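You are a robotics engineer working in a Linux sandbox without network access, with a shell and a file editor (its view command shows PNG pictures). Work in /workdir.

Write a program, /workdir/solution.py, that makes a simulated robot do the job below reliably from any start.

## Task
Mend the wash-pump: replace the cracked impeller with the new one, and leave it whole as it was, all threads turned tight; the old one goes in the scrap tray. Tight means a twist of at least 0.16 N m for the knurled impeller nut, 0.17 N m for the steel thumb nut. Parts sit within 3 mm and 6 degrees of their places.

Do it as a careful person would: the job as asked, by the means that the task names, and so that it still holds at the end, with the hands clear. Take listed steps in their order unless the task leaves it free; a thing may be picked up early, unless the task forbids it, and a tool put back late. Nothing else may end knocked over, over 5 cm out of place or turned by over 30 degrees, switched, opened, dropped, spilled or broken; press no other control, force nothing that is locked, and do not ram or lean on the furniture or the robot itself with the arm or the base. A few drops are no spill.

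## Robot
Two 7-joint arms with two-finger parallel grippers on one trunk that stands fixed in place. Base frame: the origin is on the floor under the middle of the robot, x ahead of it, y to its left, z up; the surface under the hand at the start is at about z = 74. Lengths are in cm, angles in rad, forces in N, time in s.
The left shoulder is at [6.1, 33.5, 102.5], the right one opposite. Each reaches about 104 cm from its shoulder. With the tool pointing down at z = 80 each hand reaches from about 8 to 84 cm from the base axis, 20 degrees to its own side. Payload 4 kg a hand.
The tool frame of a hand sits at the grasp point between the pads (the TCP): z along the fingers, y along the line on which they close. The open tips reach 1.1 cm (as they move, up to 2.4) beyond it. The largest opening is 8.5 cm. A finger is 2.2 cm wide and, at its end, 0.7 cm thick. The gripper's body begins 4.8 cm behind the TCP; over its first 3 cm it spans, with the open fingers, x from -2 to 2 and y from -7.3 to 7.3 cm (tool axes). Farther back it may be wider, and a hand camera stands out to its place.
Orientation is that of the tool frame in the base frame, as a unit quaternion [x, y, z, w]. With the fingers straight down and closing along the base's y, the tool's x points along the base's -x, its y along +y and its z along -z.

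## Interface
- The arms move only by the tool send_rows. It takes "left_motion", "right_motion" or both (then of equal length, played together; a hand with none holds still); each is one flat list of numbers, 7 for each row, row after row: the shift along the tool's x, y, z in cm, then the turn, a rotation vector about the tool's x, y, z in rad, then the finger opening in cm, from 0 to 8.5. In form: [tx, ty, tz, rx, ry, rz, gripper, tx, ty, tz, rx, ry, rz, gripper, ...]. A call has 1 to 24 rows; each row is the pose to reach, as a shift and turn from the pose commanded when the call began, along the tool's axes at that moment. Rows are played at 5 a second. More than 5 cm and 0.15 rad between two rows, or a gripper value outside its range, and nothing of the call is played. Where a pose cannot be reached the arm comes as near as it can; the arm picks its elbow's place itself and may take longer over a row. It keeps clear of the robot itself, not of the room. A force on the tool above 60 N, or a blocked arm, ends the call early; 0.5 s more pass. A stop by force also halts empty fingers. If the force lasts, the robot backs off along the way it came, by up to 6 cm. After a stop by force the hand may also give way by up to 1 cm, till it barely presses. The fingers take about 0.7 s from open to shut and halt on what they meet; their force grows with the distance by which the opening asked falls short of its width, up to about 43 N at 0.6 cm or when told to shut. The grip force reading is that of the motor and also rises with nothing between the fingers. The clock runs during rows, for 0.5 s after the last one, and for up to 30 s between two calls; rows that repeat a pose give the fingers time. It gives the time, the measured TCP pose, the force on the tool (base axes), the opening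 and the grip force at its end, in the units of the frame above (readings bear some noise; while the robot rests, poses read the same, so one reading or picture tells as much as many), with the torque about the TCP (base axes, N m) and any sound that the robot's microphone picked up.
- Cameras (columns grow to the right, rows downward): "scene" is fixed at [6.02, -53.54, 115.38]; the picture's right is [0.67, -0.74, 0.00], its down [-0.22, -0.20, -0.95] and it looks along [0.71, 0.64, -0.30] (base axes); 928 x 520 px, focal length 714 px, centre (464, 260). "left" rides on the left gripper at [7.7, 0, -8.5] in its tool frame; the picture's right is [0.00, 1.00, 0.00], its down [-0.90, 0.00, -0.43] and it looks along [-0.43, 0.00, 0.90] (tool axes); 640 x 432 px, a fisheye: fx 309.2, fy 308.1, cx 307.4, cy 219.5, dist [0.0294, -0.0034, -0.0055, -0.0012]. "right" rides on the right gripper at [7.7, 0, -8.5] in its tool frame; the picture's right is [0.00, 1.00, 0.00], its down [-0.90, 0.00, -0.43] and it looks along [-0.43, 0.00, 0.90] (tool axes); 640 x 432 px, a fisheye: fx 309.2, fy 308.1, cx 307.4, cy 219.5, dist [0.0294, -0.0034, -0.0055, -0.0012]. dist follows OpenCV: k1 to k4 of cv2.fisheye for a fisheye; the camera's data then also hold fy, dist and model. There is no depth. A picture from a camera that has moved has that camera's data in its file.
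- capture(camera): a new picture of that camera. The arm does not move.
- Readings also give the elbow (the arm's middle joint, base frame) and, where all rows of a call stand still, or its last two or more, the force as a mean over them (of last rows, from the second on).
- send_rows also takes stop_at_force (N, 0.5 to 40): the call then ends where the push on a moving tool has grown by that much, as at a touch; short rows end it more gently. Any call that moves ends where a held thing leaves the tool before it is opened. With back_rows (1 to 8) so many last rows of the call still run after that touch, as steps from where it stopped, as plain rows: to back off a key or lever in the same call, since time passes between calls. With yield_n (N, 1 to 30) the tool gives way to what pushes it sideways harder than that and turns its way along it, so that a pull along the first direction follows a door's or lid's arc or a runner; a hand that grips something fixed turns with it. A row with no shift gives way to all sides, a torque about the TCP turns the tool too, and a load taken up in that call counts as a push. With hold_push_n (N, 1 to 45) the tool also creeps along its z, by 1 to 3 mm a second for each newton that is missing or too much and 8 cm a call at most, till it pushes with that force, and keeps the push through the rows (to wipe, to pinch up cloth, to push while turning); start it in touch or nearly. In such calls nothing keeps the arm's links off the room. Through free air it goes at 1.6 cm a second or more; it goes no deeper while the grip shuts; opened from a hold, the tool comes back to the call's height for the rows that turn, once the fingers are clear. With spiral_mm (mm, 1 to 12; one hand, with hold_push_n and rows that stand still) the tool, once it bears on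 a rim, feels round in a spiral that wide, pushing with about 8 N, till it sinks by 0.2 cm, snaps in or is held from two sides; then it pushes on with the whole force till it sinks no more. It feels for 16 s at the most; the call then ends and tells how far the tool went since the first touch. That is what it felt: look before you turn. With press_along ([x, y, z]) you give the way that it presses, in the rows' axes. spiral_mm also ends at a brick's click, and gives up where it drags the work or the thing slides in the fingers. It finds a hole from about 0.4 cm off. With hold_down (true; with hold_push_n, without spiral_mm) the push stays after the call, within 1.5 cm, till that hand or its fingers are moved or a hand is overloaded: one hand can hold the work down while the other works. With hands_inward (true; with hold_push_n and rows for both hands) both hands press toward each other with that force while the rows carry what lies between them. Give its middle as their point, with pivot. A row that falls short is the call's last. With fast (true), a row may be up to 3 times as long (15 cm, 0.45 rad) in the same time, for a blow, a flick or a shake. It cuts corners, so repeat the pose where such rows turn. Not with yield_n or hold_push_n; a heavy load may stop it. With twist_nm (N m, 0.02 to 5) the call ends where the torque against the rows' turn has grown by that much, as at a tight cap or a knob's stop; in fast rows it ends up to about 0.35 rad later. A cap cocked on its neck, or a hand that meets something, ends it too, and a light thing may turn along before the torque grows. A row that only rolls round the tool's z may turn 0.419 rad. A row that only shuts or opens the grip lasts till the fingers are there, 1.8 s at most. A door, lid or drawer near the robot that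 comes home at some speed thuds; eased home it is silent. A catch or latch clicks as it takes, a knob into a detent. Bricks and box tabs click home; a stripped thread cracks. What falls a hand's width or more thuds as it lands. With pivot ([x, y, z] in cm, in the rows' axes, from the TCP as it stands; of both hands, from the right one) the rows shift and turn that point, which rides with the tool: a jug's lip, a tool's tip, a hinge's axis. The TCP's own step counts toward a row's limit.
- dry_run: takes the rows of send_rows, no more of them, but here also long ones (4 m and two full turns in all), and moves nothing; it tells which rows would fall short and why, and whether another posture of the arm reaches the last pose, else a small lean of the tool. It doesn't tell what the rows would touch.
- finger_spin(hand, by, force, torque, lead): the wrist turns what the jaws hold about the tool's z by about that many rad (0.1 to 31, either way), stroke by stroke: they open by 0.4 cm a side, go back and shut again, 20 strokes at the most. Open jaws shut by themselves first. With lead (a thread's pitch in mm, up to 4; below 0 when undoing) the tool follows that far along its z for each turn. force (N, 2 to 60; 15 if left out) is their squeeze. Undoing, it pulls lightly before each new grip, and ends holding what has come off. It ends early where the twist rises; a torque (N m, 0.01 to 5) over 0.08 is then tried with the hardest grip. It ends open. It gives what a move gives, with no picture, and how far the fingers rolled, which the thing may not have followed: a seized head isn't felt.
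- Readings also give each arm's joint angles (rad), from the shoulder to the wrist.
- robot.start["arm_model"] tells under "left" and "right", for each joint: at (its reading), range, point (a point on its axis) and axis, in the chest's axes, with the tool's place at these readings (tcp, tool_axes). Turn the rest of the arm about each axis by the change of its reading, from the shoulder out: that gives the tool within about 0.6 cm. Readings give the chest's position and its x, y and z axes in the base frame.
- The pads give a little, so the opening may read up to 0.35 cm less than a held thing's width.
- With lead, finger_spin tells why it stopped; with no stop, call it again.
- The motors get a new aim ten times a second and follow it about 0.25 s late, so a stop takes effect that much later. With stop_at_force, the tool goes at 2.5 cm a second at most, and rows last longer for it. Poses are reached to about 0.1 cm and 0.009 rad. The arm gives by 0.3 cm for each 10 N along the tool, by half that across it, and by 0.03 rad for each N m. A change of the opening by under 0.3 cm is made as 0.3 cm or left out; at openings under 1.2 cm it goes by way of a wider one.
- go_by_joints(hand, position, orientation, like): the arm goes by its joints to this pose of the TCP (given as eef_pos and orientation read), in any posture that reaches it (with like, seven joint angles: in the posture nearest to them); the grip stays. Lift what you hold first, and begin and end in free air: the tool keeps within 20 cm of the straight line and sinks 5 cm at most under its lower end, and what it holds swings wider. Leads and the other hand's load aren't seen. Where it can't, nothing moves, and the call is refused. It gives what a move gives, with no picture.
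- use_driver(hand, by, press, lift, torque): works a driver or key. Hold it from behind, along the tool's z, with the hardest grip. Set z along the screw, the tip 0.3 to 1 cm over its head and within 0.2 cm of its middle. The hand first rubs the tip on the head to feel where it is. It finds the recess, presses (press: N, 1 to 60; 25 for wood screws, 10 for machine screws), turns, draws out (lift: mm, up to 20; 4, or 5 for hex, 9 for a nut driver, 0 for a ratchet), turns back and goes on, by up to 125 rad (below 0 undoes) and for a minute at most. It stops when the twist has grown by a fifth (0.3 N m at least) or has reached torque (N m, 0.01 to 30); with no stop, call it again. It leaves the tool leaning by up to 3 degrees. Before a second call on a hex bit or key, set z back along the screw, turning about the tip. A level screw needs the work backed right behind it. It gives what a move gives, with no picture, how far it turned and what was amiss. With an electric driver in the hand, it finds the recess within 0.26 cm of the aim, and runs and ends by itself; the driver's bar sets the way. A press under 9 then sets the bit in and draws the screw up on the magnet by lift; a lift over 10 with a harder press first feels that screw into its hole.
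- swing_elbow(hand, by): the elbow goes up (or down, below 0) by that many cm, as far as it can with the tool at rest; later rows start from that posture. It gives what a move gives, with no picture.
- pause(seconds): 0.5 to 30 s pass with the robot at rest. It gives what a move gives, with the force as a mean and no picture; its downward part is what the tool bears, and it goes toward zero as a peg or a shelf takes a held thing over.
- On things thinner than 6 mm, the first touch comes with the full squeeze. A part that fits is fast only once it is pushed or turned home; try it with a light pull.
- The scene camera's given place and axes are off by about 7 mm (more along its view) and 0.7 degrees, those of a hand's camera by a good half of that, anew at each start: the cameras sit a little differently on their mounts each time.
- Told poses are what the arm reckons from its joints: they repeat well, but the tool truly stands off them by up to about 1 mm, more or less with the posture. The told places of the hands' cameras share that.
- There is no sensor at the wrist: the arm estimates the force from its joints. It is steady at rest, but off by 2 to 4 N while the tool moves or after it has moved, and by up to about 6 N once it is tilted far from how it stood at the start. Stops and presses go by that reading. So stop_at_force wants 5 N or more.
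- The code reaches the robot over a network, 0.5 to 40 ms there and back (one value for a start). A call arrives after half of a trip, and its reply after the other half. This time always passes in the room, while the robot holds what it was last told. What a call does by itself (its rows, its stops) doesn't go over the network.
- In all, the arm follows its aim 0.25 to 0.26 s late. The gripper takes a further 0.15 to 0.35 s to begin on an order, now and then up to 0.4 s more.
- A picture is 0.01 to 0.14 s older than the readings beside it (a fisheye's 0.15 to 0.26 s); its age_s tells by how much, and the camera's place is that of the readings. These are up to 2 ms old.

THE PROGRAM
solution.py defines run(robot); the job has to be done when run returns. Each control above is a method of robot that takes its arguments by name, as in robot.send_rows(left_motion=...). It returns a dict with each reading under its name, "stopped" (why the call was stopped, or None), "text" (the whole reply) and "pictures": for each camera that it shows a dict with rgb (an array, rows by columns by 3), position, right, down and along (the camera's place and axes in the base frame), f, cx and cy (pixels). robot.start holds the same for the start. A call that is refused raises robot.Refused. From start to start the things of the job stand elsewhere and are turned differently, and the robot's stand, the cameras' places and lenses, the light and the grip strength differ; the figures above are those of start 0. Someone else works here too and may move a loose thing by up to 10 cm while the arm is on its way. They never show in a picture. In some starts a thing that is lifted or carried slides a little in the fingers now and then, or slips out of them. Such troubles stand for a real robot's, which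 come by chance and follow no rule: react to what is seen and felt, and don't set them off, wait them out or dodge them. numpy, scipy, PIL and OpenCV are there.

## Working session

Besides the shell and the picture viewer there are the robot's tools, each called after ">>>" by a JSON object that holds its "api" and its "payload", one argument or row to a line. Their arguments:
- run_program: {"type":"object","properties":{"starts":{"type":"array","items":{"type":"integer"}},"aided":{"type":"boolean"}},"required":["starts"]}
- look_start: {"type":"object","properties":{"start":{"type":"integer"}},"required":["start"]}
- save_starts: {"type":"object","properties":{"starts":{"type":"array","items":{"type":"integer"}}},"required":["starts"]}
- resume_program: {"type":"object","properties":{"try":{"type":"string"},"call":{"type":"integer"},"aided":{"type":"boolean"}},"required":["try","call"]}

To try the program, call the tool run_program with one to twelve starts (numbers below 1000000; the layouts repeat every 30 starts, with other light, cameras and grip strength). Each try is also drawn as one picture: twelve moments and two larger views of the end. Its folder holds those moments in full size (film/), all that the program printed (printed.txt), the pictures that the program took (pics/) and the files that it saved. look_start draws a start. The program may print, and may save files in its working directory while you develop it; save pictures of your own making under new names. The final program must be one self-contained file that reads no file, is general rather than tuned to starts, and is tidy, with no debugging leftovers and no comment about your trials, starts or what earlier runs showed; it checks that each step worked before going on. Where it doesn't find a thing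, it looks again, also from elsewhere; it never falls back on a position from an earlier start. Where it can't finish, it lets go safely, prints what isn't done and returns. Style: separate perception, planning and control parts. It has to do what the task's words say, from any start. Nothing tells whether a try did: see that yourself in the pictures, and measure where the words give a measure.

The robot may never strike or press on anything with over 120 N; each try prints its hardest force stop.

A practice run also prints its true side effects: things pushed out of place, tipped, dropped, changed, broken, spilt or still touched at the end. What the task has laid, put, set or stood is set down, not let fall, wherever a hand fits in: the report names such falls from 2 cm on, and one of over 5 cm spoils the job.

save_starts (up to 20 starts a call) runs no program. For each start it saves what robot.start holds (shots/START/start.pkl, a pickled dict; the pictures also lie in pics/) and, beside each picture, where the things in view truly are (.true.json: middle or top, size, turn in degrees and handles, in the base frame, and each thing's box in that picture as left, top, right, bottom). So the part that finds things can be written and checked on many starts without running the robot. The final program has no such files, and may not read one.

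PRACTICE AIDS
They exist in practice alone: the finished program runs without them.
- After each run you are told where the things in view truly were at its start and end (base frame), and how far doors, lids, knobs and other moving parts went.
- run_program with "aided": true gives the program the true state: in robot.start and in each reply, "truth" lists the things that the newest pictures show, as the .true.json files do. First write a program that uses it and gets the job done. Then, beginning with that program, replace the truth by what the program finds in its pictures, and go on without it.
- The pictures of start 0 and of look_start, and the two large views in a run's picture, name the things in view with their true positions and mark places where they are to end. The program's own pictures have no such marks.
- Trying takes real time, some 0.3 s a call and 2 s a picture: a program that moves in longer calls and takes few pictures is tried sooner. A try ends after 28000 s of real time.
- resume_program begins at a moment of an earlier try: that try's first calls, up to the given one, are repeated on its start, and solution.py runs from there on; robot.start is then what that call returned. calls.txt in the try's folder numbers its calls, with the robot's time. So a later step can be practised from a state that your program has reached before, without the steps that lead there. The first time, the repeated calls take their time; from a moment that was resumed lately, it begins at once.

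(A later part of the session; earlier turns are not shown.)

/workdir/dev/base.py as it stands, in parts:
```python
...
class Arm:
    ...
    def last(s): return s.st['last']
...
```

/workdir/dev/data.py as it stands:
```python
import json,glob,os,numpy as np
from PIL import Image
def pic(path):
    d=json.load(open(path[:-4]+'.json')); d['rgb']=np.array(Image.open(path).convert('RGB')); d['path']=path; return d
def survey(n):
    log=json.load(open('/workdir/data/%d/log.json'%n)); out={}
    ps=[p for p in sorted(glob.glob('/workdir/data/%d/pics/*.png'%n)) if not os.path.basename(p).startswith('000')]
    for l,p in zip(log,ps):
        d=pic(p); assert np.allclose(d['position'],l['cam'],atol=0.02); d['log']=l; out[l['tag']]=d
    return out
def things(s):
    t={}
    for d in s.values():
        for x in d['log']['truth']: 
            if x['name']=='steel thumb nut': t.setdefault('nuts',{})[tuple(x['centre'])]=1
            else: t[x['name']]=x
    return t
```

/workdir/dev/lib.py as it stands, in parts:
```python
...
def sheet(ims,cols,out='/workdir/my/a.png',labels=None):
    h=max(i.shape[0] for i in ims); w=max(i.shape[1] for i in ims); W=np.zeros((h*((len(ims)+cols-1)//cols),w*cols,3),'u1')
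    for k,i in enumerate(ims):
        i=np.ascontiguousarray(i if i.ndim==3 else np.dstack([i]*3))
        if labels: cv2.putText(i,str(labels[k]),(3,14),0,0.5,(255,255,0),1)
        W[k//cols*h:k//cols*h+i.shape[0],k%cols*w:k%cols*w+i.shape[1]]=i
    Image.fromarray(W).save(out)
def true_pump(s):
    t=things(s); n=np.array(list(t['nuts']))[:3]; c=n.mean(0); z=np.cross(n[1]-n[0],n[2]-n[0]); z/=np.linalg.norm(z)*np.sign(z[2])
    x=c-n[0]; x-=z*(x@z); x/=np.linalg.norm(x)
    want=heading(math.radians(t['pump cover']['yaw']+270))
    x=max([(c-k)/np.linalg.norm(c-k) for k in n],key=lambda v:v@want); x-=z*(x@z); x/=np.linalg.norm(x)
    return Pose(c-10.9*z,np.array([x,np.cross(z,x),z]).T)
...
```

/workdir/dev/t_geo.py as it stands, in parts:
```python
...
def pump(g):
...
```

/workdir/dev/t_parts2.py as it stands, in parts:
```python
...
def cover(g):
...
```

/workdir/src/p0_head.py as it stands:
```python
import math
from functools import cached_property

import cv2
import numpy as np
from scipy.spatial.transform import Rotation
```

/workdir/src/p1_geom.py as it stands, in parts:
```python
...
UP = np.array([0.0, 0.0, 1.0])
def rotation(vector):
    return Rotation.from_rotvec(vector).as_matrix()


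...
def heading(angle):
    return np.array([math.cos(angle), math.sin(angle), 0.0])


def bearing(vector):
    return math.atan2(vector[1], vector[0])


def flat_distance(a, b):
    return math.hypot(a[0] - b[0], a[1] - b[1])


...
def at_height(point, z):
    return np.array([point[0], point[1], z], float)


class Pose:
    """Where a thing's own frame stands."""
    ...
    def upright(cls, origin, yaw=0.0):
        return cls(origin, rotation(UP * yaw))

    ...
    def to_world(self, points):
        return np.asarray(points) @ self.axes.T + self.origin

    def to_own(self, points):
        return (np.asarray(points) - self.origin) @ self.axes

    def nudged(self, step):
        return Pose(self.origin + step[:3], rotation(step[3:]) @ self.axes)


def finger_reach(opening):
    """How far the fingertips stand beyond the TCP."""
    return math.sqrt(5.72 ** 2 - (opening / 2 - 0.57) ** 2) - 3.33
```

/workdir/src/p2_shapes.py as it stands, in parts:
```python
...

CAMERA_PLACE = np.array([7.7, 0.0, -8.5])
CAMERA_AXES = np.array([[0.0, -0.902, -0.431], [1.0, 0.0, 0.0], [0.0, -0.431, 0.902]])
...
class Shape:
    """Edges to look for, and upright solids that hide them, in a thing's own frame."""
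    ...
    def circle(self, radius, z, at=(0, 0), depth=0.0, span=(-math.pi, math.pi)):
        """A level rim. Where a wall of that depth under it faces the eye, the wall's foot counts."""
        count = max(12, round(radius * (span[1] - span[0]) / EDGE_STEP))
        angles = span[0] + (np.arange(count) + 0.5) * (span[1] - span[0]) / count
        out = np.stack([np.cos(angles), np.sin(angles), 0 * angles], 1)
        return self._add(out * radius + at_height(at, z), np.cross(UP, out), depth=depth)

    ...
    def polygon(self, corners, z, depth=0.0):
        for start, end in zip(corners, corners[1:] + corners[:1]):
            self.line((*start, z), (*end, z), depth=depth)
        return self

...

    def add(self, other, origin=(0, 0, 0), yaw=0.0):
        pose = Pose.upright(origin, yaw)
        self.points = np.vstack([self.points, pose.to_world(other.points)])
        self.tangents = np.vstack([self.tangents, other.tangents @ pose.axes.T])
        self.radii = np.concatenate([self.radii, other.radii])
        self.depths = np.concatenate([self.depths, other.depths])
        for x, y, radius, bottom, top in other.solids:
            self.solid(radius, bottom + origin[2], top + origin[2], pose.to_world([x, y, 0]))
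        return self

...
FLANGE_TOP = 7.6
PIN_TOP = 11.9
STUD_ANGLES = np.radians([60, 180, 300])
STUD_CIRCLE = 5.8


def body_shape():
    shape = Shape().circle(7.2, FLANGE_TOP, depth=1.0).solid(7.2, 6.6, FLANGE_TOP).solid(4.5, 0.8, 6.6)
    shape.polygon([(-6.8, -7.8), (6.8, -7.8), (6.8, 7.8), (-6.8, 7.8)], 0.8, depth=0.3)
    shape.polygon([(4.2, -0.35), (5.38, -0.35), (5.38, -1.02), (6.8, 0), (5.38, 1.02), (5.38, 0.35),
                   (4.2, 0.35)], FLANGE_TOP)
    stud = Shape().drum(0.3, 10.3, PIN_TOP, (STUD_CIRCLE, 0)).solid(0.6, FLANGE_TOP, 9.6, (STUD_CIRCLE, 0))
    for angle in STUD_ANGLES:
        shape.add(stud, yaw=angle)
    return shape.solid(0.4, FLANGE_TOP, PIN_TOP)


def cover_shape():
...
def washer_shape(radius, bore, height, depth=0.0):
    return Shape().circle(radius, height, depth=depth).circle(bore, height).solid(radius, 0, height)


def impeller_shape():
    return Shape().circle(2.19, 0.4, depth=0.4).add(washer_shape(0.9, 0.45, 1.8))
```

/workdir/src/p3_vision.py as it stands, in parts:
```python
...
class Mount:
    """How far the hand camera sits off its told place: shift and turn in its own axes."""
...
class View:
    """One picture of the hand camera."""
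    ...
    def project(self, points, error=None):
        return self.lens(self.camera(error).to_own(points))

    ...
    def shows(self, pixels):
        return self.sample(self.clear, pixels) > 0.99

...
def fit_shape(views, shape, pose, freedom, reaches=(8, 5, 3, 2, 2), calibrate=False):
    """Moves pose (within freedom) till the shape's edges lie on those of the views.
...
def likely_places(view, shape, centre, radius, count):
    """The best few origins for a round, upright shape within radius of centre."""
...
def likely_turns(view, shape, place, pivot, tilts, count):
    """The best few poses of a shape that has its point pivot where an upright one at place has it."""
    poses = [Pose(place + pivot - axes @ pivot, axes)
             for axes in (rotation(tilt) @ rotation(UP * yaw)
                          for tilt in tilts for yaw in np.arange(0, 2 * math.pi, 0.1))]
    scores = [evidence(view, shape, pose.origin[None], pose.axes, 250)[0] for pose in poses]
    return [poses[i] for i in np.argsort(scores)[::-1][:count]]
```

View /workdir/my/a.png

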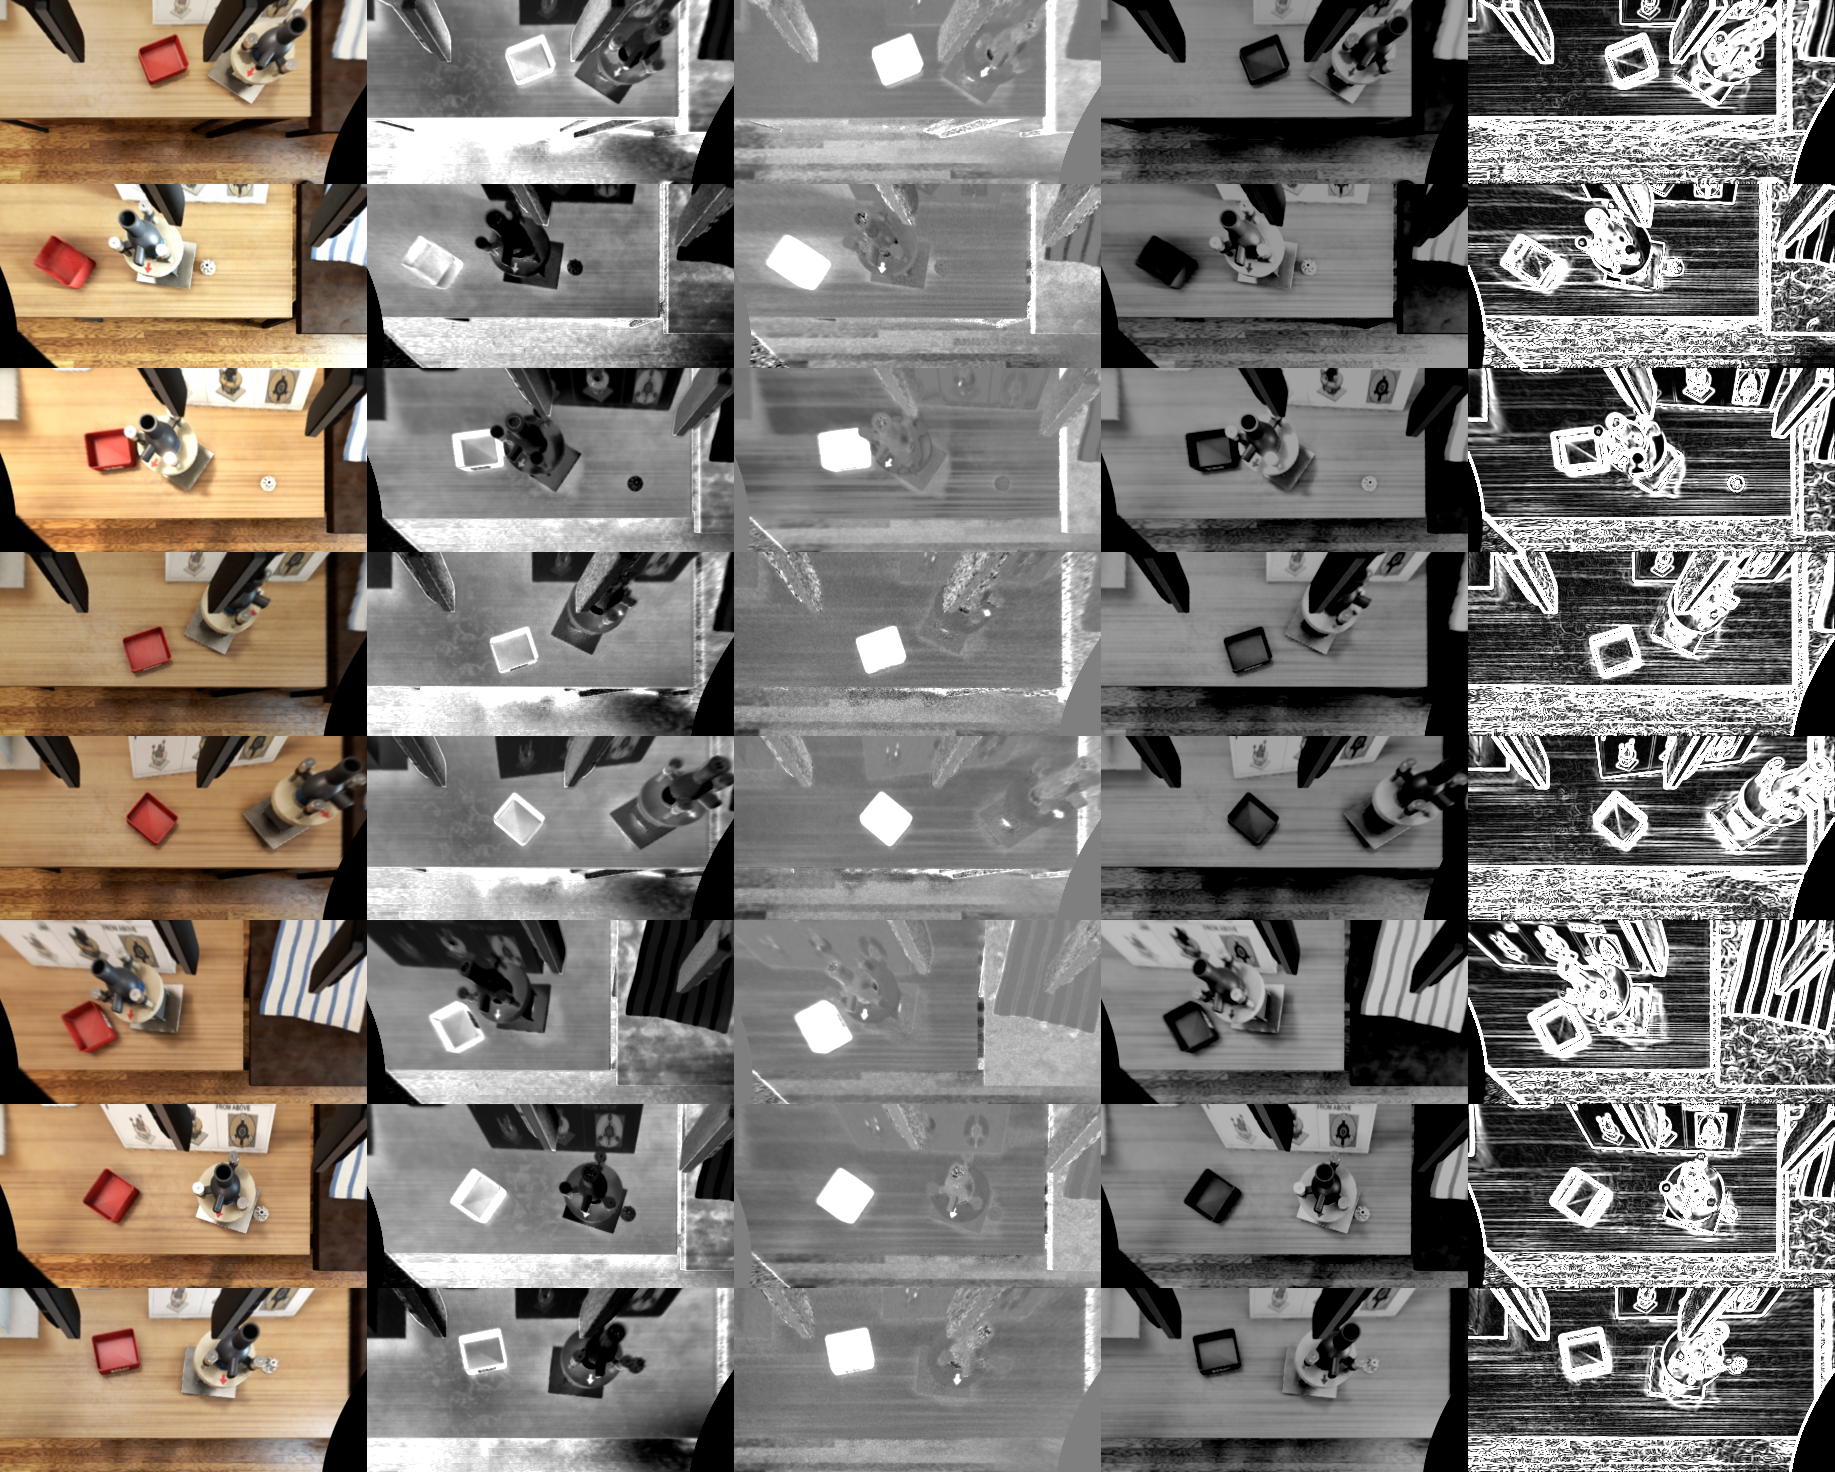

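```bash
cd /workdir && python - <<'EOF'
import json,numpy as np,math
from scipy.spatial.transform import Rotation as Rot
A=[];
for n in range(30):
    for l in json.load(open('data/%d/log.json'%n)):
        if l['hand']!='right': continue
        R=Rot.from_quat(l['quat']).as_matrix(); y=math.atan2(-R[0,1],R[1,1]); q=l['q'][6]; y+=2*math.pi*round((q-2.5-y)/2/math.pi)
        d=np.array(l['pos'][:2])-[6.1,-33.5]; A.append((math.atan2(d[1],d[0]),np.hypot(*d),q-y,l['pos'][2],n))
A=np.array(A); m=A[:,3]<100
X=np.c_[np.ones(len(A)),A[:,0],A[:,1]-62]; c=np.linalg.lstsq(X[m],A[m,2],rcond=None)[0]; r=A[:,2]-X@c; print(c,r[m].std(),r[m].min(),r[m].max(),r[~m].min(),r[~m].max())
EOF
grep -h -o "stopped[^|]*" runs/00[5-9]*/printed.txt | sort | uniq -c | sort -rn | head; grep -h -i "left the" runs/00[3-9]*/printed.txt | head -3 | cut -c1-400; head -c 600 runs/009_start1/calls.txt
```

```text
[ 2.97936917 -1.09182859  0.01708922] 0.1489035062129868 -0.2824746977599273 0.49051585986787405 -0.22473271514918336 0.2749159749103147
      8 stopped in row 8 (right hand): the force on the tool changed by as much as was asked; the commanded pose now lies on the row's line, as far along as t 
      6 stopped in row 6 (right hand): the force on the tool changed by as much as was asked; the commanded pose now lies on the row's line, as far along as the tool got
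      4 stopped in row 8 (right hand): the force on the tool changed by as much as was asked; the commanded pose now lies on the row's line, as far along as the tool got
      4 stopped in row 13 (right hand): the force on the tool changed by as much as was asked; the commanded pose now lies on the row's line, as far along as the tool got
      2 stopped in row 9 (right hand): the force on the tool changed by as much as was asked; the commanded pose now lies on the row's line, as far along as the tool got
      2 stopped in row 7 (right hand): the force on the tool changed by as much as was asked; the commanded pose now lies on the row's line, as far along as the tool got
      2 stopped in row 10 (right hand): the force on the tool changed by as much as was asked; the commanded pose now lies on the row's line, as far along as the tool got
      1 stopped in row 9 (right hand): the force on the tool changed by as much as was asked; the commanded pose now lies on the row's line, as far along as t cracked impeller[60.2, -15.5, 82.8]-83/0
      1 stopped in row 8 (right hand): the torque grew by the amount asked; the commanded pose is now the measured one knut[60.1, -15.5, 85.8]65/0
      1 stopped in row 8 (right hand): the force on the tool changed by as much as was asked; the commanded pose now lies on the row's line, as far along as t knut[59.9, -15.3, 86.2]-132/0
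slip 2.2 t 827.1 (658) p [59.59, -15.74, 86.54] yaw -0.394 F [-1.7, 0.8, 0.3] M [-0.04, -0.02, 0.05] op 3.2 gf 0.1 q7 1.943 stopped in row 1 (right hand): the held thing left the tool; the commanded pose is now the measured one motor[59.9, -15.7, 80.0]-83/0 knut[59.9, -15.7, 85.1]-160/0
1 2.5 s send_rows
2 2.5 s capture
3 2.6 s capture
4 7.9 s send_rows
5 12.0 s send_rows
6 12.9 s send_rows
7 13.7 s send_rows
8 14.4 s send_rows
9 14.4 s capture
10 15.7 s send_rows
11 21.9 s send_rows
12 27.9 s send_rows
13 33.9 s send_rows
14 39.9 s send_rows
15 45.8 s send_rows
16 52.1 s send_rows
17 57.9 s send_rows
18 64.1 s send_rows
19 70.1 s send_rows
20 76.1 s send_rows
21 82.0 s send_rows
22 87.8 s send_rows
23 93.5 s send_rows
24 99.5 s send_rows
25 105.3 s send_rows
26 106.1 s send_rows
27 107.2 s send_rows
28 107.2 s capture
29 108.6 s send_rows
30 111.5 s send_rows
31 113.0 s send
```

```bash
cd /workdir && cat >> src/p2_shapes.py <<'EOF'


def tray_shape():
    shape = Shape().polygon([(-6, -5), (6, -5), (6, 5), (-6, 5)], TRAY_HEIGHT, depth=TRAY_HEIGHT)
    return shape.polygon([(-5.7, -4.7), (5.7, -4.7), (5.7, 4.7), (-5.7, 4.7)], TRAY_HEIGHT)


@dataclass(frozen=True)
class Kind:
    """What is known of a sort of part. Heights count from its foot."""

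    name: str
    shape: Shape
    radius: float           # of its footprint
    height: float
    width: float            # where the fingers take it
    grip: float             # height of the TCP when they do
    gap: float              # finger opening that slips over it
    marks: Shape = None     # its round features, if it is not round as a whole
    pitch: float = 0.0      # of its thread
    perch: float = 0.0      # how far above its seat a nut rests before it is turned
    tight: float = 0.0      # twist that counts as tight, N m


PIPE_MOUTH = Shape().circle(1.8, 5.23).circle(1.43, 5.23)
THUMB_NUT = Kind("steel thumb nut", washer_shape(1.245, 0.31, 1.4), 1.25, 1.4, 2.49, 2.55, 3.4,
                 pitch=0.1, perch=0.6, tight=0.17)
COVER = Kind("cover", cover_shape(), 7.0, 5.2, 3.6, 5.7, 5.2, marks=PIPE_MOUTH)
RING = Kind("diffuser ring", washer_shape(3.0, 1.43, 2.0), 3.0, 2.0, 6.0, 2.45, 7.2)
IMPELLER_NUT = Kind("knurled impeller nut", washer_shape(1.2, 0.44, 1.3, depth=1.3), 1.2, 1.3, 2.38, 2.55, 3.35,
                    pitch=0.125, perch=0.75, tight=0.16)
COLLAR = Kind("thrust collar", washer_shape(1.08, 0.48, 0.8), 1.1, 0.8, 2.16, 2.5, 3.3)
IMPELLER = Kind("impeller", impeller_shape(), 2.2, 1.8, 1.8, 3.6, 2.9)


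class Part:
    """One part, with its seat in the pump's frame and where it is now."""

    def __init__(self, kind, seat, fitted=True, name=None):
        self.kind = kind
        self.name = name or kind.name
        self.seat = np.array(seat, float)
        self.fitted = fitted
        self.pose = None        # where it was last known to stand, when it is off the pump
        self.berth = None       # the place on the table that is kept free for it
EOF
python - <<'EOF'
s=open('/workdir/src/p2_shapes.py').read()
s=s.replace("STUD_CIRCLE = 5.8\n","STUD_CIRCLE = 5.8\nPLATE_CORNERS = [(-6.8, -7.8), (6.8, -7.8), (6.8, 7.8), (-6.8, 7.8)]\nPUMP_RADIUS = 10.3\nTRAY_RADIUS = 7.8\nTRAY_HEIGHT = 2.8\nTRAY_FLOOR = 0.4\n")
s=s.replace("shape.polygon([(-6.8, -7.8), (6.8, -7.8), (6.8, 7.8), (-6.8, 7.8)], 0.8, depth=0.3)","shape.polygon(PLATE_CORNERS, 0.8, depth=0.3)")
s=s.replace('''    def add(self, other, origin=(0, 0, 0), yaw=0.0):
        pose = Pose.upright(origin, yaw)
        self.points = np.vstack([self.points, pose.to_world(other.points)])
        self.tangents = np.vstack([self.tangents, other.tangents @ pose.axes.T])
        self.radii = np.concatenate([self.radii, other.radii])
        self.depths = np.concatenate([self.depths, other.depths])
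''','''    def add(self, other, origin=(0, 0, 0), yaw=0.0, edges=True):
        pose = Pose.upright(origin, yaw)
        if edges:
            self.points = np.vstack([self.points, pose.to_world(other.points)])
            self.tangents = np.vstack([self.tangents, other.tangents @ pose.axes.T])
            self.radii = np.concatenate([self.radii, other.radii])
            self.depths = np.concatenate([self.depths, other.depths])
''')
s=s.replace("CAMERA_PLACE =","TABLE = 74.0\nSHOULDER = np.array([6.1, -33.5, 102.5])\nCAMERA_PLACE =",1)
open('/workdir/src/p2_shapes.py','w').write(s)
s=open('/workdir/src/p0_head.py').read().replace("from functools","from dataclasses import dataclass\nfrom functools")
open('/workdir/src/p0_head.py','w').write(s)
s=open('/workdir/src/p1_geom.py').read()
s=s.replace('''    def nudged(''','''    def carrying(self, inner):
        """The pose in the world of something that has the pose inner in this frame."""
        return Pose(self.to_world(inner.origin), self.axes @ inner.axes)

    def within(self, outer):
        return Pose(outer.to_own(self.origin), outer.axes.T @ self.axes)

    def nudged(''')
open('/workdir/src/p1_geom.py','w').write(s)
EOF
cat > src/p4_find.py <<'EOF'


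# ----------------------------------------------------------------------------
# Perception: finding the pump, the parts, the tray and the free table top
# ----------------------------------------------------------------------------

PUMP_SURE = 0.6
PART_SURE = 0.55
TRAY_SURE = 0.4
UPRIGHT = [np.zeros(3)]
LEANING = UPRIGHT + [0.12 * heading(angle) for angle in np.radians(range(0, 360, 60))]


def best_fit(view, shape, guesses, freedom):
    fits = [fit_shape([view], shape, guess, freedom) for guess in guesses]
    return max(fits, key=lambda fit: fit[1], default=(None, 0.0))


def find_pump(view, shape, centre, radius, covered):
    """The pump's pose if the view shows it within radius of centre, else None."""
    if covered:
        marks, pivot, tilts, freedom = Shape().add(PIPE_MOUTH, UP * 9.6), UP * 14.8, LEANING, FREE
    else:
        marks, pivot, tilts, freedom = Shape().circle(7.2, FLANGE_TOP, depth=1.0), UP, UPRIGHT, TURNING
    for place in likely_places(view, marks, at_height(centre, TABLE), radius, 2):
        pose, score = best_fit(view, shape, likely_turns(view, shape, place, pivot, tilts, 3), freedom)
        if score > PUMP_SURE:
            return pose
    return None


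def resting(pump):
    """The pump's pose with the lowest corner of its base plate on the table."""
    if pump.tilt < 0.02:
        return Pose.upright(at_height(pump.origin, TABLE), pump.yaw)
    lowest = min(pump.to_world([*corner, 0.0])[2] for corner in PLATE_CORNERS)
    return Pose(pump.origin + UP * (TABLE - lowest), pump.axes)


def find_part(view, kind, last, radius, taken):
    """The pose of an upright part within radius of its last pose, or None.

    Places for which taken() is true hold other things and are passed over.
    """
    places = [place for place in likely_places(view, kind.marks or kind.shape, last.origin, radius, 12)
              if not taken(place)][:4]
    if kind.marks:
        guesses = [pose for place in places for pose in likely_turns(view, kind.shape, place, UP, UPRIGHT, 2)]
        pose, score = best_fit(view, kind.shape, guesses, TURNING)
    else:
        pose, score = best_fit(view, kind.shape, [Pose.upright(place, last.yaw) for place in places], ON_TABLE)
    return pose if score > PART_SURE and not taken(pose.origin) else None


CELL = 0.4
GRID = np.stack(np.meshgrid(np.arange(38, 104, CELL), np.arange(-78, 50, CELL), [TABLE], indexing="ij"), -1)[:, :, 0]


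def disc(radius):
    return cv2.getStructuringElement(cv2.MORPH_ELLIPSE, (2 * round(radius / CELL) + 1,) * 2)


def cells_near(point, radius):
    return np.linalg.norm(GRID[..., :2] - point[:2], axis=2) < radius


def tints(view, height):
    """Per cell of the grid: is it shown, its brightness, and its red over green and green over blue."""
    pixels = view.project(GRID + UP * height)
    light = np.log(view.sample(view.rgb, pixels) + 0.03)
    return view.shows(pixels), light[..., 1], light[..., :2] - light[..., 1:]


def find_tray(view):
    """The red tray's pose if the view shows it, else None."""
    shown, light, tint = tints(view, TRAY_HEIGHT / 2)
    red = shown & (tint[..., 0] - np.maximum(tint[..., 1], 0) > 0.3) & (light + tint[..., 0] > -1.6)
    count, labels, stats, _ = cv2.connectedComponentsWithStats(
        cv2.morphologyEx(red.astype(np.uint8), cv2.MORPH_OPEN, disc(1.2)))
    guesses = []
    for label in range(1, count):
        if 50 < stats[label, cv2.CC_STAT_AREA] * CELL ** 2 < 220:
            middle, _, angle = cv2.minAreaRect(GRID[labels == label][:, :2].astype(np.float32))
            guesses += [Pose.upright(at_height(middle, TABLE), math.radians(angle + turn)) for turn in (0, 90)]
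    pose, score = best_fit(view, tray_shape(), guesses, TURNING)
    return pose if score > TRAY_SURE else None


def bare_wood(view, around):
    """The cells where the view shows the bare top of the table that the point around lies on."""
    shown, light, tint = tints(view, 0.0)
    sample = shown & cells_near(around, 28) & (GRID[..., 0] > around[0] - 8) & (tint.sum(2) > 0.2)
    if sample.sum() < 500:
        return np.zeros(shown.shape, bool)
    wood = np.median(tint[sample], axis=0)
    depth = tint @ wood / (wood @ wood)
    hue = tint @ [wood[1], -wood[0]] / np.linalg.norm(wood)
    step = cv2.morphologyEx(depth.astype(np.float32), cv2.MORPH_GRADIENT, np.ones((3, 3), np.uint8))
    bare = shown & (abs(depth - 1) < 0.5) & (abs(hue) < 0.12) & (step < 0.2)
    bare &= light > np.median(light[sample]) - 0.9
    count, labels = cv2.connectedComponents(cv2.morphologyEx(bare.astype(np.uint8), cv2.MORPH_OPEN, disc(1.6)))
    return np.isin(labels, [label for label in range(1, count) if (sample & (labels == label)).sum() > 300])


class TableMap:
    """Per cell, how far the table's edge and the nearest foreign thing are."""

    def __init__(self, views, around, known):
        """known lists (place, radius) of the job's own things, which are no clutter."""
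        bare = np.any([bare_wood(view, around) for view in views], axis=0)
        cells = np.argwhere(bare)[:, ::-1]
        top = np.zeros(bare.shape, np.uint8)
        cv2.fillConvexPoly(top, cv2.convexHull(np.vstack([cells, cells + [0, len(bare)]]).astype(np.int32)), 1)
        for place, radius in known:
            bare |= cells_near(place, radius)
        clutter = cv2.morphologyEx(top * ~bare, cv2.MORPH_OPEN, disc(2.0))
        self.to_edge = cv2.distanceTransform(top, cv2.DIST_L2, 5) * CELL
        self.to_clutter = np.minimum(cv2.distanceTransform(1 - clutter, cv2.DIST_L2, 5) * CELL, 99)
        self.clutter = GRID[::5, ::5][clutter[::5, ::5] > 0]
EOF
cat > src/p5_plan.py <<'EOF'


# ----------------------------------------------------------------------------
# Planning: reach, clearance, and where things are put down
# ----------------------------------------------------------------------------

WRIST_BACK = 31.0           # from the TCP to the wrist
ARM_LENGTH = 72.5           # from the shoulder to the wrist, not quite stretched
PUMP_REACH = 62.0           # the pump's shaft stands no farther from the shoulder while it is worked on
PART_REACH = 67.5
FINGERTIP = 2.33
HAND_RADIUS = 11.5


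class Stance:
    """The tool's orientation: straight down, rolled to yaw, then leant by a level rotation vector."""

    def __init__(self, yaw, lean=(0.0, 0.0, 0.0)):
        self.yaw = yaw
        self.lean = np.array(lean, float)

    @property
    def axes(self):
        return rotation(self.lean) @ rotation(UP * self.yaw) @ np.diag([-1.0, 1.0, -1.0])

    @property
    def slant(self):
        return float(np.linalg.norm(self.lean))

    def turned(self, angle):
        return Stance(self.yaw + angle, rotation(UP * angle) @ self.lean)

    def toward(self, other, share):
        return Stance(self.yaw + (other.yaw - self.yaw) * share, self.lean + (other.lean - self.lean) * share)

    def reaches(self, point):
        return np.linalg.norm(point - WRIST_BACK * self.axes[:, 2] - SHOULDER) <= ARM_LENGTH

    def reaching(self, point):
        """This stance, leant outward as far as it takes to reach the point."""
        stance = self
        for slant in np.arange(0.0, 1.2, 0.02):
            if stance.reaches(point):
                break
            stance = Stance(self.yaw, np.cross(heading(bearing(point - SHOULDER)), UP) * slant)
        return stance


def hand_spheres(opening):
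    """The hand as points (tool frame) with the radius that each keeps clear above itself."""
    half = [(0.0, opening / 2 + 0.4, finger_reach(opening), 1.2), (0.0, opening / 2 + 1.6, -1.5, 1.6),
            (0.0, 5.2, -4.0, 2.2)]
    return np.array(half + [(x, -y, z, r) for x, y, z, r in half] + [(0, 0, -4.8, 4.2), (7.7, 0, -6.0, 3.5)])


def clearance(tcp, stance, opening, obstacles):
    """The least level gap between the hand and the obstacles (x, y, radius, top) that rise to it."""
    spheres = hand_spheres(opening)
    places = Pose(tcp, stance.axes).to_world(spheres[:, :3])
    gaps = np.linalg.norm(places[:, None, :2] - obstacles[:, :2], axis=2) - spheres[:, 3:] - obstacles[:, 2]
    lowest = places[:, 2:] - spheres[:, 3:] * math.sin(stance.slant)
    return np.where(lowest < obstacles[:, 3] + 0.4, gaps, 99.0).min()


def grasp_point(part_pose, kind, stance):
    """Where the TCP goes to take the part."""
    tips = kind.grip - FINGERTIP + 1.1 * math.sin(stance.slant)
    return part_pose.to_world(UP * tips) - FINGERTIP * stance.axes[:, 2]


class Bench:
    """What stands where."""

    def __init__(self):
        self.thumb_nuts = [Part(THUMB_NUT, STUD_CIRCLE * heading(angle) + UP * 10.2, name=f"thumb nut {number}")
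                           for number, angle in enumerate(STUD_ANGLES, 1)]
        self.cover = Part(COVER, UP * 9.6)
        self.ring = Part(RING, UP * 7.6)
        self.impeller_nut = Part(IMPELLER_NUT, UP * 10.5)
        self.collar = Part(COLLAR, UP * 9.7)
        self.old_impeller = Part(IMPELLER, UP * 7.9, name="cracked impeller")
        self.new_impeller = Part(IMPELLER, UP * 7.9, fitted=False, name="new impeller")
        self.kept = [*self.thumb_nuts, self.cover, self.ring, self.impeller_nut, self.collar]
        self.parts = [*self.kept, self.old_impeller, self.new_impeller]
        self.pump = None
        self.tray = None
        self.table = None

    @property
    def closed(self):
        return self.cover.fitted and all(nut.fitted for nut in self.thumb_nuts)

    def pump_shape(self):
        """The pump as it is now. Parts that have play on it only hide things."""
        shape = body_shape()
        for part in self.parts:
            if part.fitted:
                firm = part.kind.pitch > 0 or (part is self.cover and self.closed)
                shape.add(part.kind.shape, part.seat, edges=firm)
        return shape

    def seat_of(self, part):
        return self.pump.carrying(Pose.upright(part.seat))

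    def loose(self, but=None):
        return [part for part in self.parts if part.pose is not None and part is not but]

    def obstacles(self, but=None, pump=True, clutter=True):
        """Upright cylinders (x, y, radius, top) round all that stands on the table."""
        things = [(*part.pose.origin[:2], part.kind.radius, part.pose.origin[2] + part.kind.height)
                  for part in self.loose(but)]
        if self.tray is not None:
            things += [(*self.tray.to_world([x, y, 0])[:2], 3.3, TABLE + TRAY_HEIGHT)
                       for x in (-3.4, 0, 3.4) for y in (-2.4, 2.4)]
        if pump and self.pump is not None:
            drums = [(0.83 * x, 0.85 * y, 1.7, 0.8) for x, y in PLATE_CORNERS]
            drums += [(0, 0, 8.2, 0.8), (0, 0, 7.2, PIN_TOP), (0, 0, 3.0, 14.8 if self.cover.fitted else 0)]
            for x, y, radius, top in drums:
                place = self.pump.to_world([x, y, top])
                things.append((place[0], place[1], radius, place[2]))
        if clutter and self.table is not None:
            things += [(x, y, 1.0, TABLE + 27) for x, y, _ in self.table.clutter]
        return np.array(things + [(0, 0, 0, TABLE)])

    def highest_along(self, start, end, radius, but=None, pump=True):
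        """The top of the tallest thing that comes within radius of the way."""
        things = self.obstacles(but, pump, clutter=False)
        way = np.linspace(start[:2], end[:2], 30)
        gaps = np.linalg.norm(way[:, None] - things[:, :2], axis=2).min(0) - things[:, 2]
        return max([TABLE, *things[gaps < radius, 3]])

    def taken(self, place, part):
        """Whether something else is known to stand where the part is thought to be."""
        others = [(other.pose.origin, min(other.kind.radius, 3.3)) for other in self.loose(part)]
        return any(flat_distance(place, origin) < radius + 0.5 for origin, radius in [*others, (self.pump.origin, 6.5)])

    def choose_berth(self, part, pump_place, berths, spoilt=()):
        """The free place nearest to the pump where the hand can put the part down and take it again."""
        radius = part.kind.radius
        fits = (self.table.to_edge > radius + 2.0) & (self.table.to_clutter > radius + 7.0)
        fits &= cells_near(SHOULDER, PART_REACH) & ~cells_near(pump_place, radius + 12.0)
        fits &= ~cells_near(self.tray.origin, TRAY_RADIUS + radius + 3.0)
        for other in self.parts:
            place = berths.get(other) if other.pose is None else other.pose.origin
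            if other is not part and place is not None:
                fits &= ~cells_near(place, radius + other.kind.radius + 3.3)
        for place in spoilt:
            fits &= ~cells_near(place, radius + 4.0)
        if not fits.any():
            return None
        cost = np.linalg.norm(GRID - pump_place, axis=2) - 0.7 * np.minimum(self.table.to_edge, 8.0)
        return GRID[fits][np.argmin(cost[fits])]

    def lay_out(self, pump_place):
        """A berth for each part that comes off, or None if they do not all find one."""
        berths = {}
        for part in sorted(self.kept, key=lambda part: -part.kind.radius):
            berths[part] = self.choose_berth(part, pump_place, berths)
            if berths[part] is None:
                return None
        return berths

    def work_places(self, slack):
        """The cells where the pump can stand to be worked on."""
        fits = cells_near(SHOULDER, PUMP_REACH + slack) & (self.table.to_edge > 8.5 - slack)
        fits &= self.table.to_clutter > 15.0 - slack
        fits &= ~cells_near(self.tray.origin, PUMP_RADIUS + TRAY_RADIUS + 1.0 - slack)
        if self.new_impeller.pose is not None:
            fits &= ~cells_near(self.new_impeller.pose.origin, 15.5 - slack)
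        elif self.pump.tilt > 0:
            raised_side = self.pump.origin - 6.5 * heading(bearing(self.pump.axes[:, 2]))
            fits &= ~cells_near(raised_side, 18.0 - slack)
        return fits

    def pump_stands_well(self):
        here = cells_near(self.pump.origin, CELL)
        return (self.pump.tilt == 0 and (here & self.work_places(1.5)).any()
                and self.lay_out(self.pump.origin) is not None)

    def choose_work_place(self):
        """The nearest place for the pump that leaves room for all its parts, with some to spare."""
        places = GRID[::3, ::3][self.work_places(0.0)[::3, ::3]]
        for place in sorted(places, key=lambda place: flat_distance(place, self.pump.origin))[:150]:
            if all(self.lay_out(place + shift) is not None for shift in ([0, 0, 0], [0, 1.5, 0], [0, -1.5, 0])):
                return place
        return None
EOF
cat > dev/t_plan.py <<'EOF'
exec(open('/workdir/dev/lib.py').read())
ims=[]
for n in range(30):
    s=survey(n); m=Mount(); t0=time.time(); b=Bench(); b.pump=resting(true_pump(s)); T=things(s)
    vs=[View(s[t],8.5,m) for t in ('s1','s2','c0','c1','c2','c3')]
    trs=[find_tray(v) for v in vs]; e=[None if t is None else round(flat_distance(t.origin,T['scrap']['top']),1) for t in trs]
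    b.tray=[t for t in trs if t is not None][0]
    imp=[find_part(v,IMPELLER,Pose.upright(at_height(b.pump.origin+[0,-12,0],74)),26,lambda p:b.taken(p,b.new_impeller)) for v in vs[:6]]
    ei=[None if t is None else round(flat_distance(t.origin,T['new impeller']['centre']),1) if 'new impeller' in T else 99 for t in imp]
    imp=[i for i in imp if i is not None]; b.new_impeller.pose=imp[0] if imp else None
    t1=time.time()
    known=[(b.pump.origin,13),(b.tray.origin,10)]+([(imp[0].origin,4)] if imp else [])
    b.table=TableMap(vs,b.pump.origin,known)
    ok=b.pump_stands_well(); pl=b.pump.origin if ok else b.choose_work_place()
    print(n,e,ei,ok,None if pl is None else (pl[:2].round(0),round(flat_distance(pl,b.pump.origin))),'%.1f %.1f'%(t1-t0,time.time()-t1))
    im=(vs[0].sample(vs[0].rgb,vs[0].project(GRID))*255).astype('u1'); im2=(vs[1].sample(vs[1].rgb,vs[1].project(GRID))*255).astype('u1')
    if b.pump.origin[1]>-17: im=im2
    im[b.table.to_edge==0]//=3; im[b.table.to_clutter==0]=im[b.table.to_clutter==0]//2+np.uint8([0,0,120])
    c=lambda p,r,col:cv2.circle(im,(int((p[1]+78)/CELL),int((p[0]-38)/CELL)),int(r/CELL),col,1)
    if pl is not None:
        c(pl,7.2,(0,255,0))
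        for p,q in b.lay_out(pl).items(): c(q,p.kind.radius,(0,0,255))
    if 'new impeller' in T: c(T['new impeller']['centre'],2.2,(255,0,255))
    ims.append(im[::-1,::-1])
sheet(ims,6,labels=range(30))
EOF
python dev/t_plan.py
```

```text
0 [1.0, None, 0.7, None, 0.7, 0.6] [None, None, None, None, None, None] False None 1.3 0.1
1 [0.7, None, None, None, None, None] [0.2, 0.2, 0.1, 0.4, 0.4, 0.2] False (array([ 60., -14.]), 1) 1.1 0.4
2 [0.4, 0.6, 0.3, None, 1.5, 1.4] [0.8, 1.5, 1.0, 0.7, 0.3, None] False (array([ 67., -22.]), 2) 1.1 0.4
3 [0.7, 0.3, 0.7, None, 0.8, None] [99, None, None, None, None, None] False (array([ 62., -28.]), 5) 1.1 0.4
4 [1.0, 0.8, 1.1, None, 1.2, 0.6] [1.0, 1.3, 1.2, 0.7, 0.7, None] False (array([ 66., -17.]), 5) 1.1 0.4
5 [0.7, 0.6, 0.5, None, 1.1, 0.6] [0.7, None, 0.7, 0.5, 0.5, 0.6] False None 1.1 0.8
6 [0.8, 0.5, None, None, 0.3, 0.6] [11.7, 13.8, None, None, 0.5, 0.3] False None 1.1 0.1
7 [1.9, 1.0, 1.2, None, 0.5, 0.7] [22.7, None, None, None, None, None] False (array([ 64., -13.]), 3) 1.1 0.4
8 [1.2, 0.8, 1.2, None, 0.7, 0.4] [17.5, None, None, None, None, None] False (array([ 63., -30.]), 4) 1.1 0.4
9 [0.2, 0.2, 0.2, None, 0.2, 0.3] [0.1, 13.8, 0.1, None, 0.1, 0.1] False None 1.1 0.4
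10 [1.1, None, 0.8, None, 0.5, None] [0.4, 0.5, 0.4, None, 0.9, None] False (array([ 63., -10.]), 2) 1.1 0.3
11 [0.4, None, None, None, None, None] [0.1, 0.1, 0.3, 0.2, 0.2, None] False (array([60., -2.]), 6) 1.0 0.4
12 [0.8, 0.5, 0.5, None, 0.5, 1.1] [0.3, 0.3, 0.2, 28.5, None, 0.5] False (array([ 67., -26.]), 9) 1.0 0.4
13 [1.1, 0.8, 1.2, None, None, None] [0.5, 0.2, 0.3, 0.6, 0.7, 0.5] False None 1.2 0.4
14 [0.7, None, None, None, 0.5, 0.5] [0.3, 0.3, 0.4, 0.3, 0.1, 0.3] False (array([62., -7.]), 5) 1.1 0.4
15 [0.7, None, 0.8, None, 0.3, 0.5] [0.6, 0.5, 0.5, 0.5, 0.7, None] False (array([ 60., -12.]), 8) 1.0 1.2
16 [0.7, 0.6, 0.4, None, 0.5, 0.7] [0.8, None, 0.7, None, 0.6, 0.5] False (array([ 62., -30.]), 14) 1.0 2.0
17 [1.4, 0.6, 1.0, None, 1.0, 0.3] [0.8, 0.9, 1.1, None, None, None] False (array([ 63., -10.]), 2) 1.1 0.4
18 [0.4, 0.2, 0.4, None, 0.2, 0.3] [99, 99, None, 99, None, None] False (array([ 62., -30.]), 5) 1.1 0.4
19 [0.5, None, 0.4, None, 0.2, None] [None, None, None, None, None, None] False (array([ 64., -14.]), 15) 1.0 0.3
20 [0.8, 0.8, None, None, 0.4, None] [None, None, None, None, None, None] False (array([ 66., -25.]), 18) 1.0 1.6
21 [1.0, 0.2, 0.2, None, 1.0, 0.6] [0.2, 0.7, 0.8, 0.6, 0.1, None] False (array([ 63., -10.]), 6) 1.1 0.5
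22 [0.7, 0.5, 0.6, None, 0.5, 0.4] [0.6, None, None, None, None, 0.3] False (array([ 66., -18.]), 7) 1.1 0.4
23 [1.0, None, None, None, None, None] [0.5, 0.4, 0.3, 0.6, 0.4, None] False (array([62., -7.]), 7) 1.0 0.3
24 [0.7, 0.5, None, None, None, None] [0.3, 0.7, 0.6, 0.2, 0.3, None] True (array([62., -4.]), 0) 1.0 0.2
25 [0.1, 0.3, 0.1, None, 0.2, 0.4] [0.3, None, 0.4, 0.3, 0.0, 35.2] False (array([ 63., -10.]), 7) 1.0 0.3
26 [0.1, 0.3, 0.3, None, 0.6, None] [0.2, None, 0.2, 0.1, 0.1, 0.2] False None 1.0 0.5
27 [0.3, 0.2, 0.2, None, 0.4, 0.4] [None, None, None, None, None, None] False None 1.0 0.1
28 [2.1, None, None, 1.1, None, None] [0.4, 0.8, 0.8, None, 0.8, None] False None 1.0 0.1
29 [0.7, 0.6, 0.5, None, 0.2, 1.8] [99, None, None, None, None, None] False None 1.1 3.3
```

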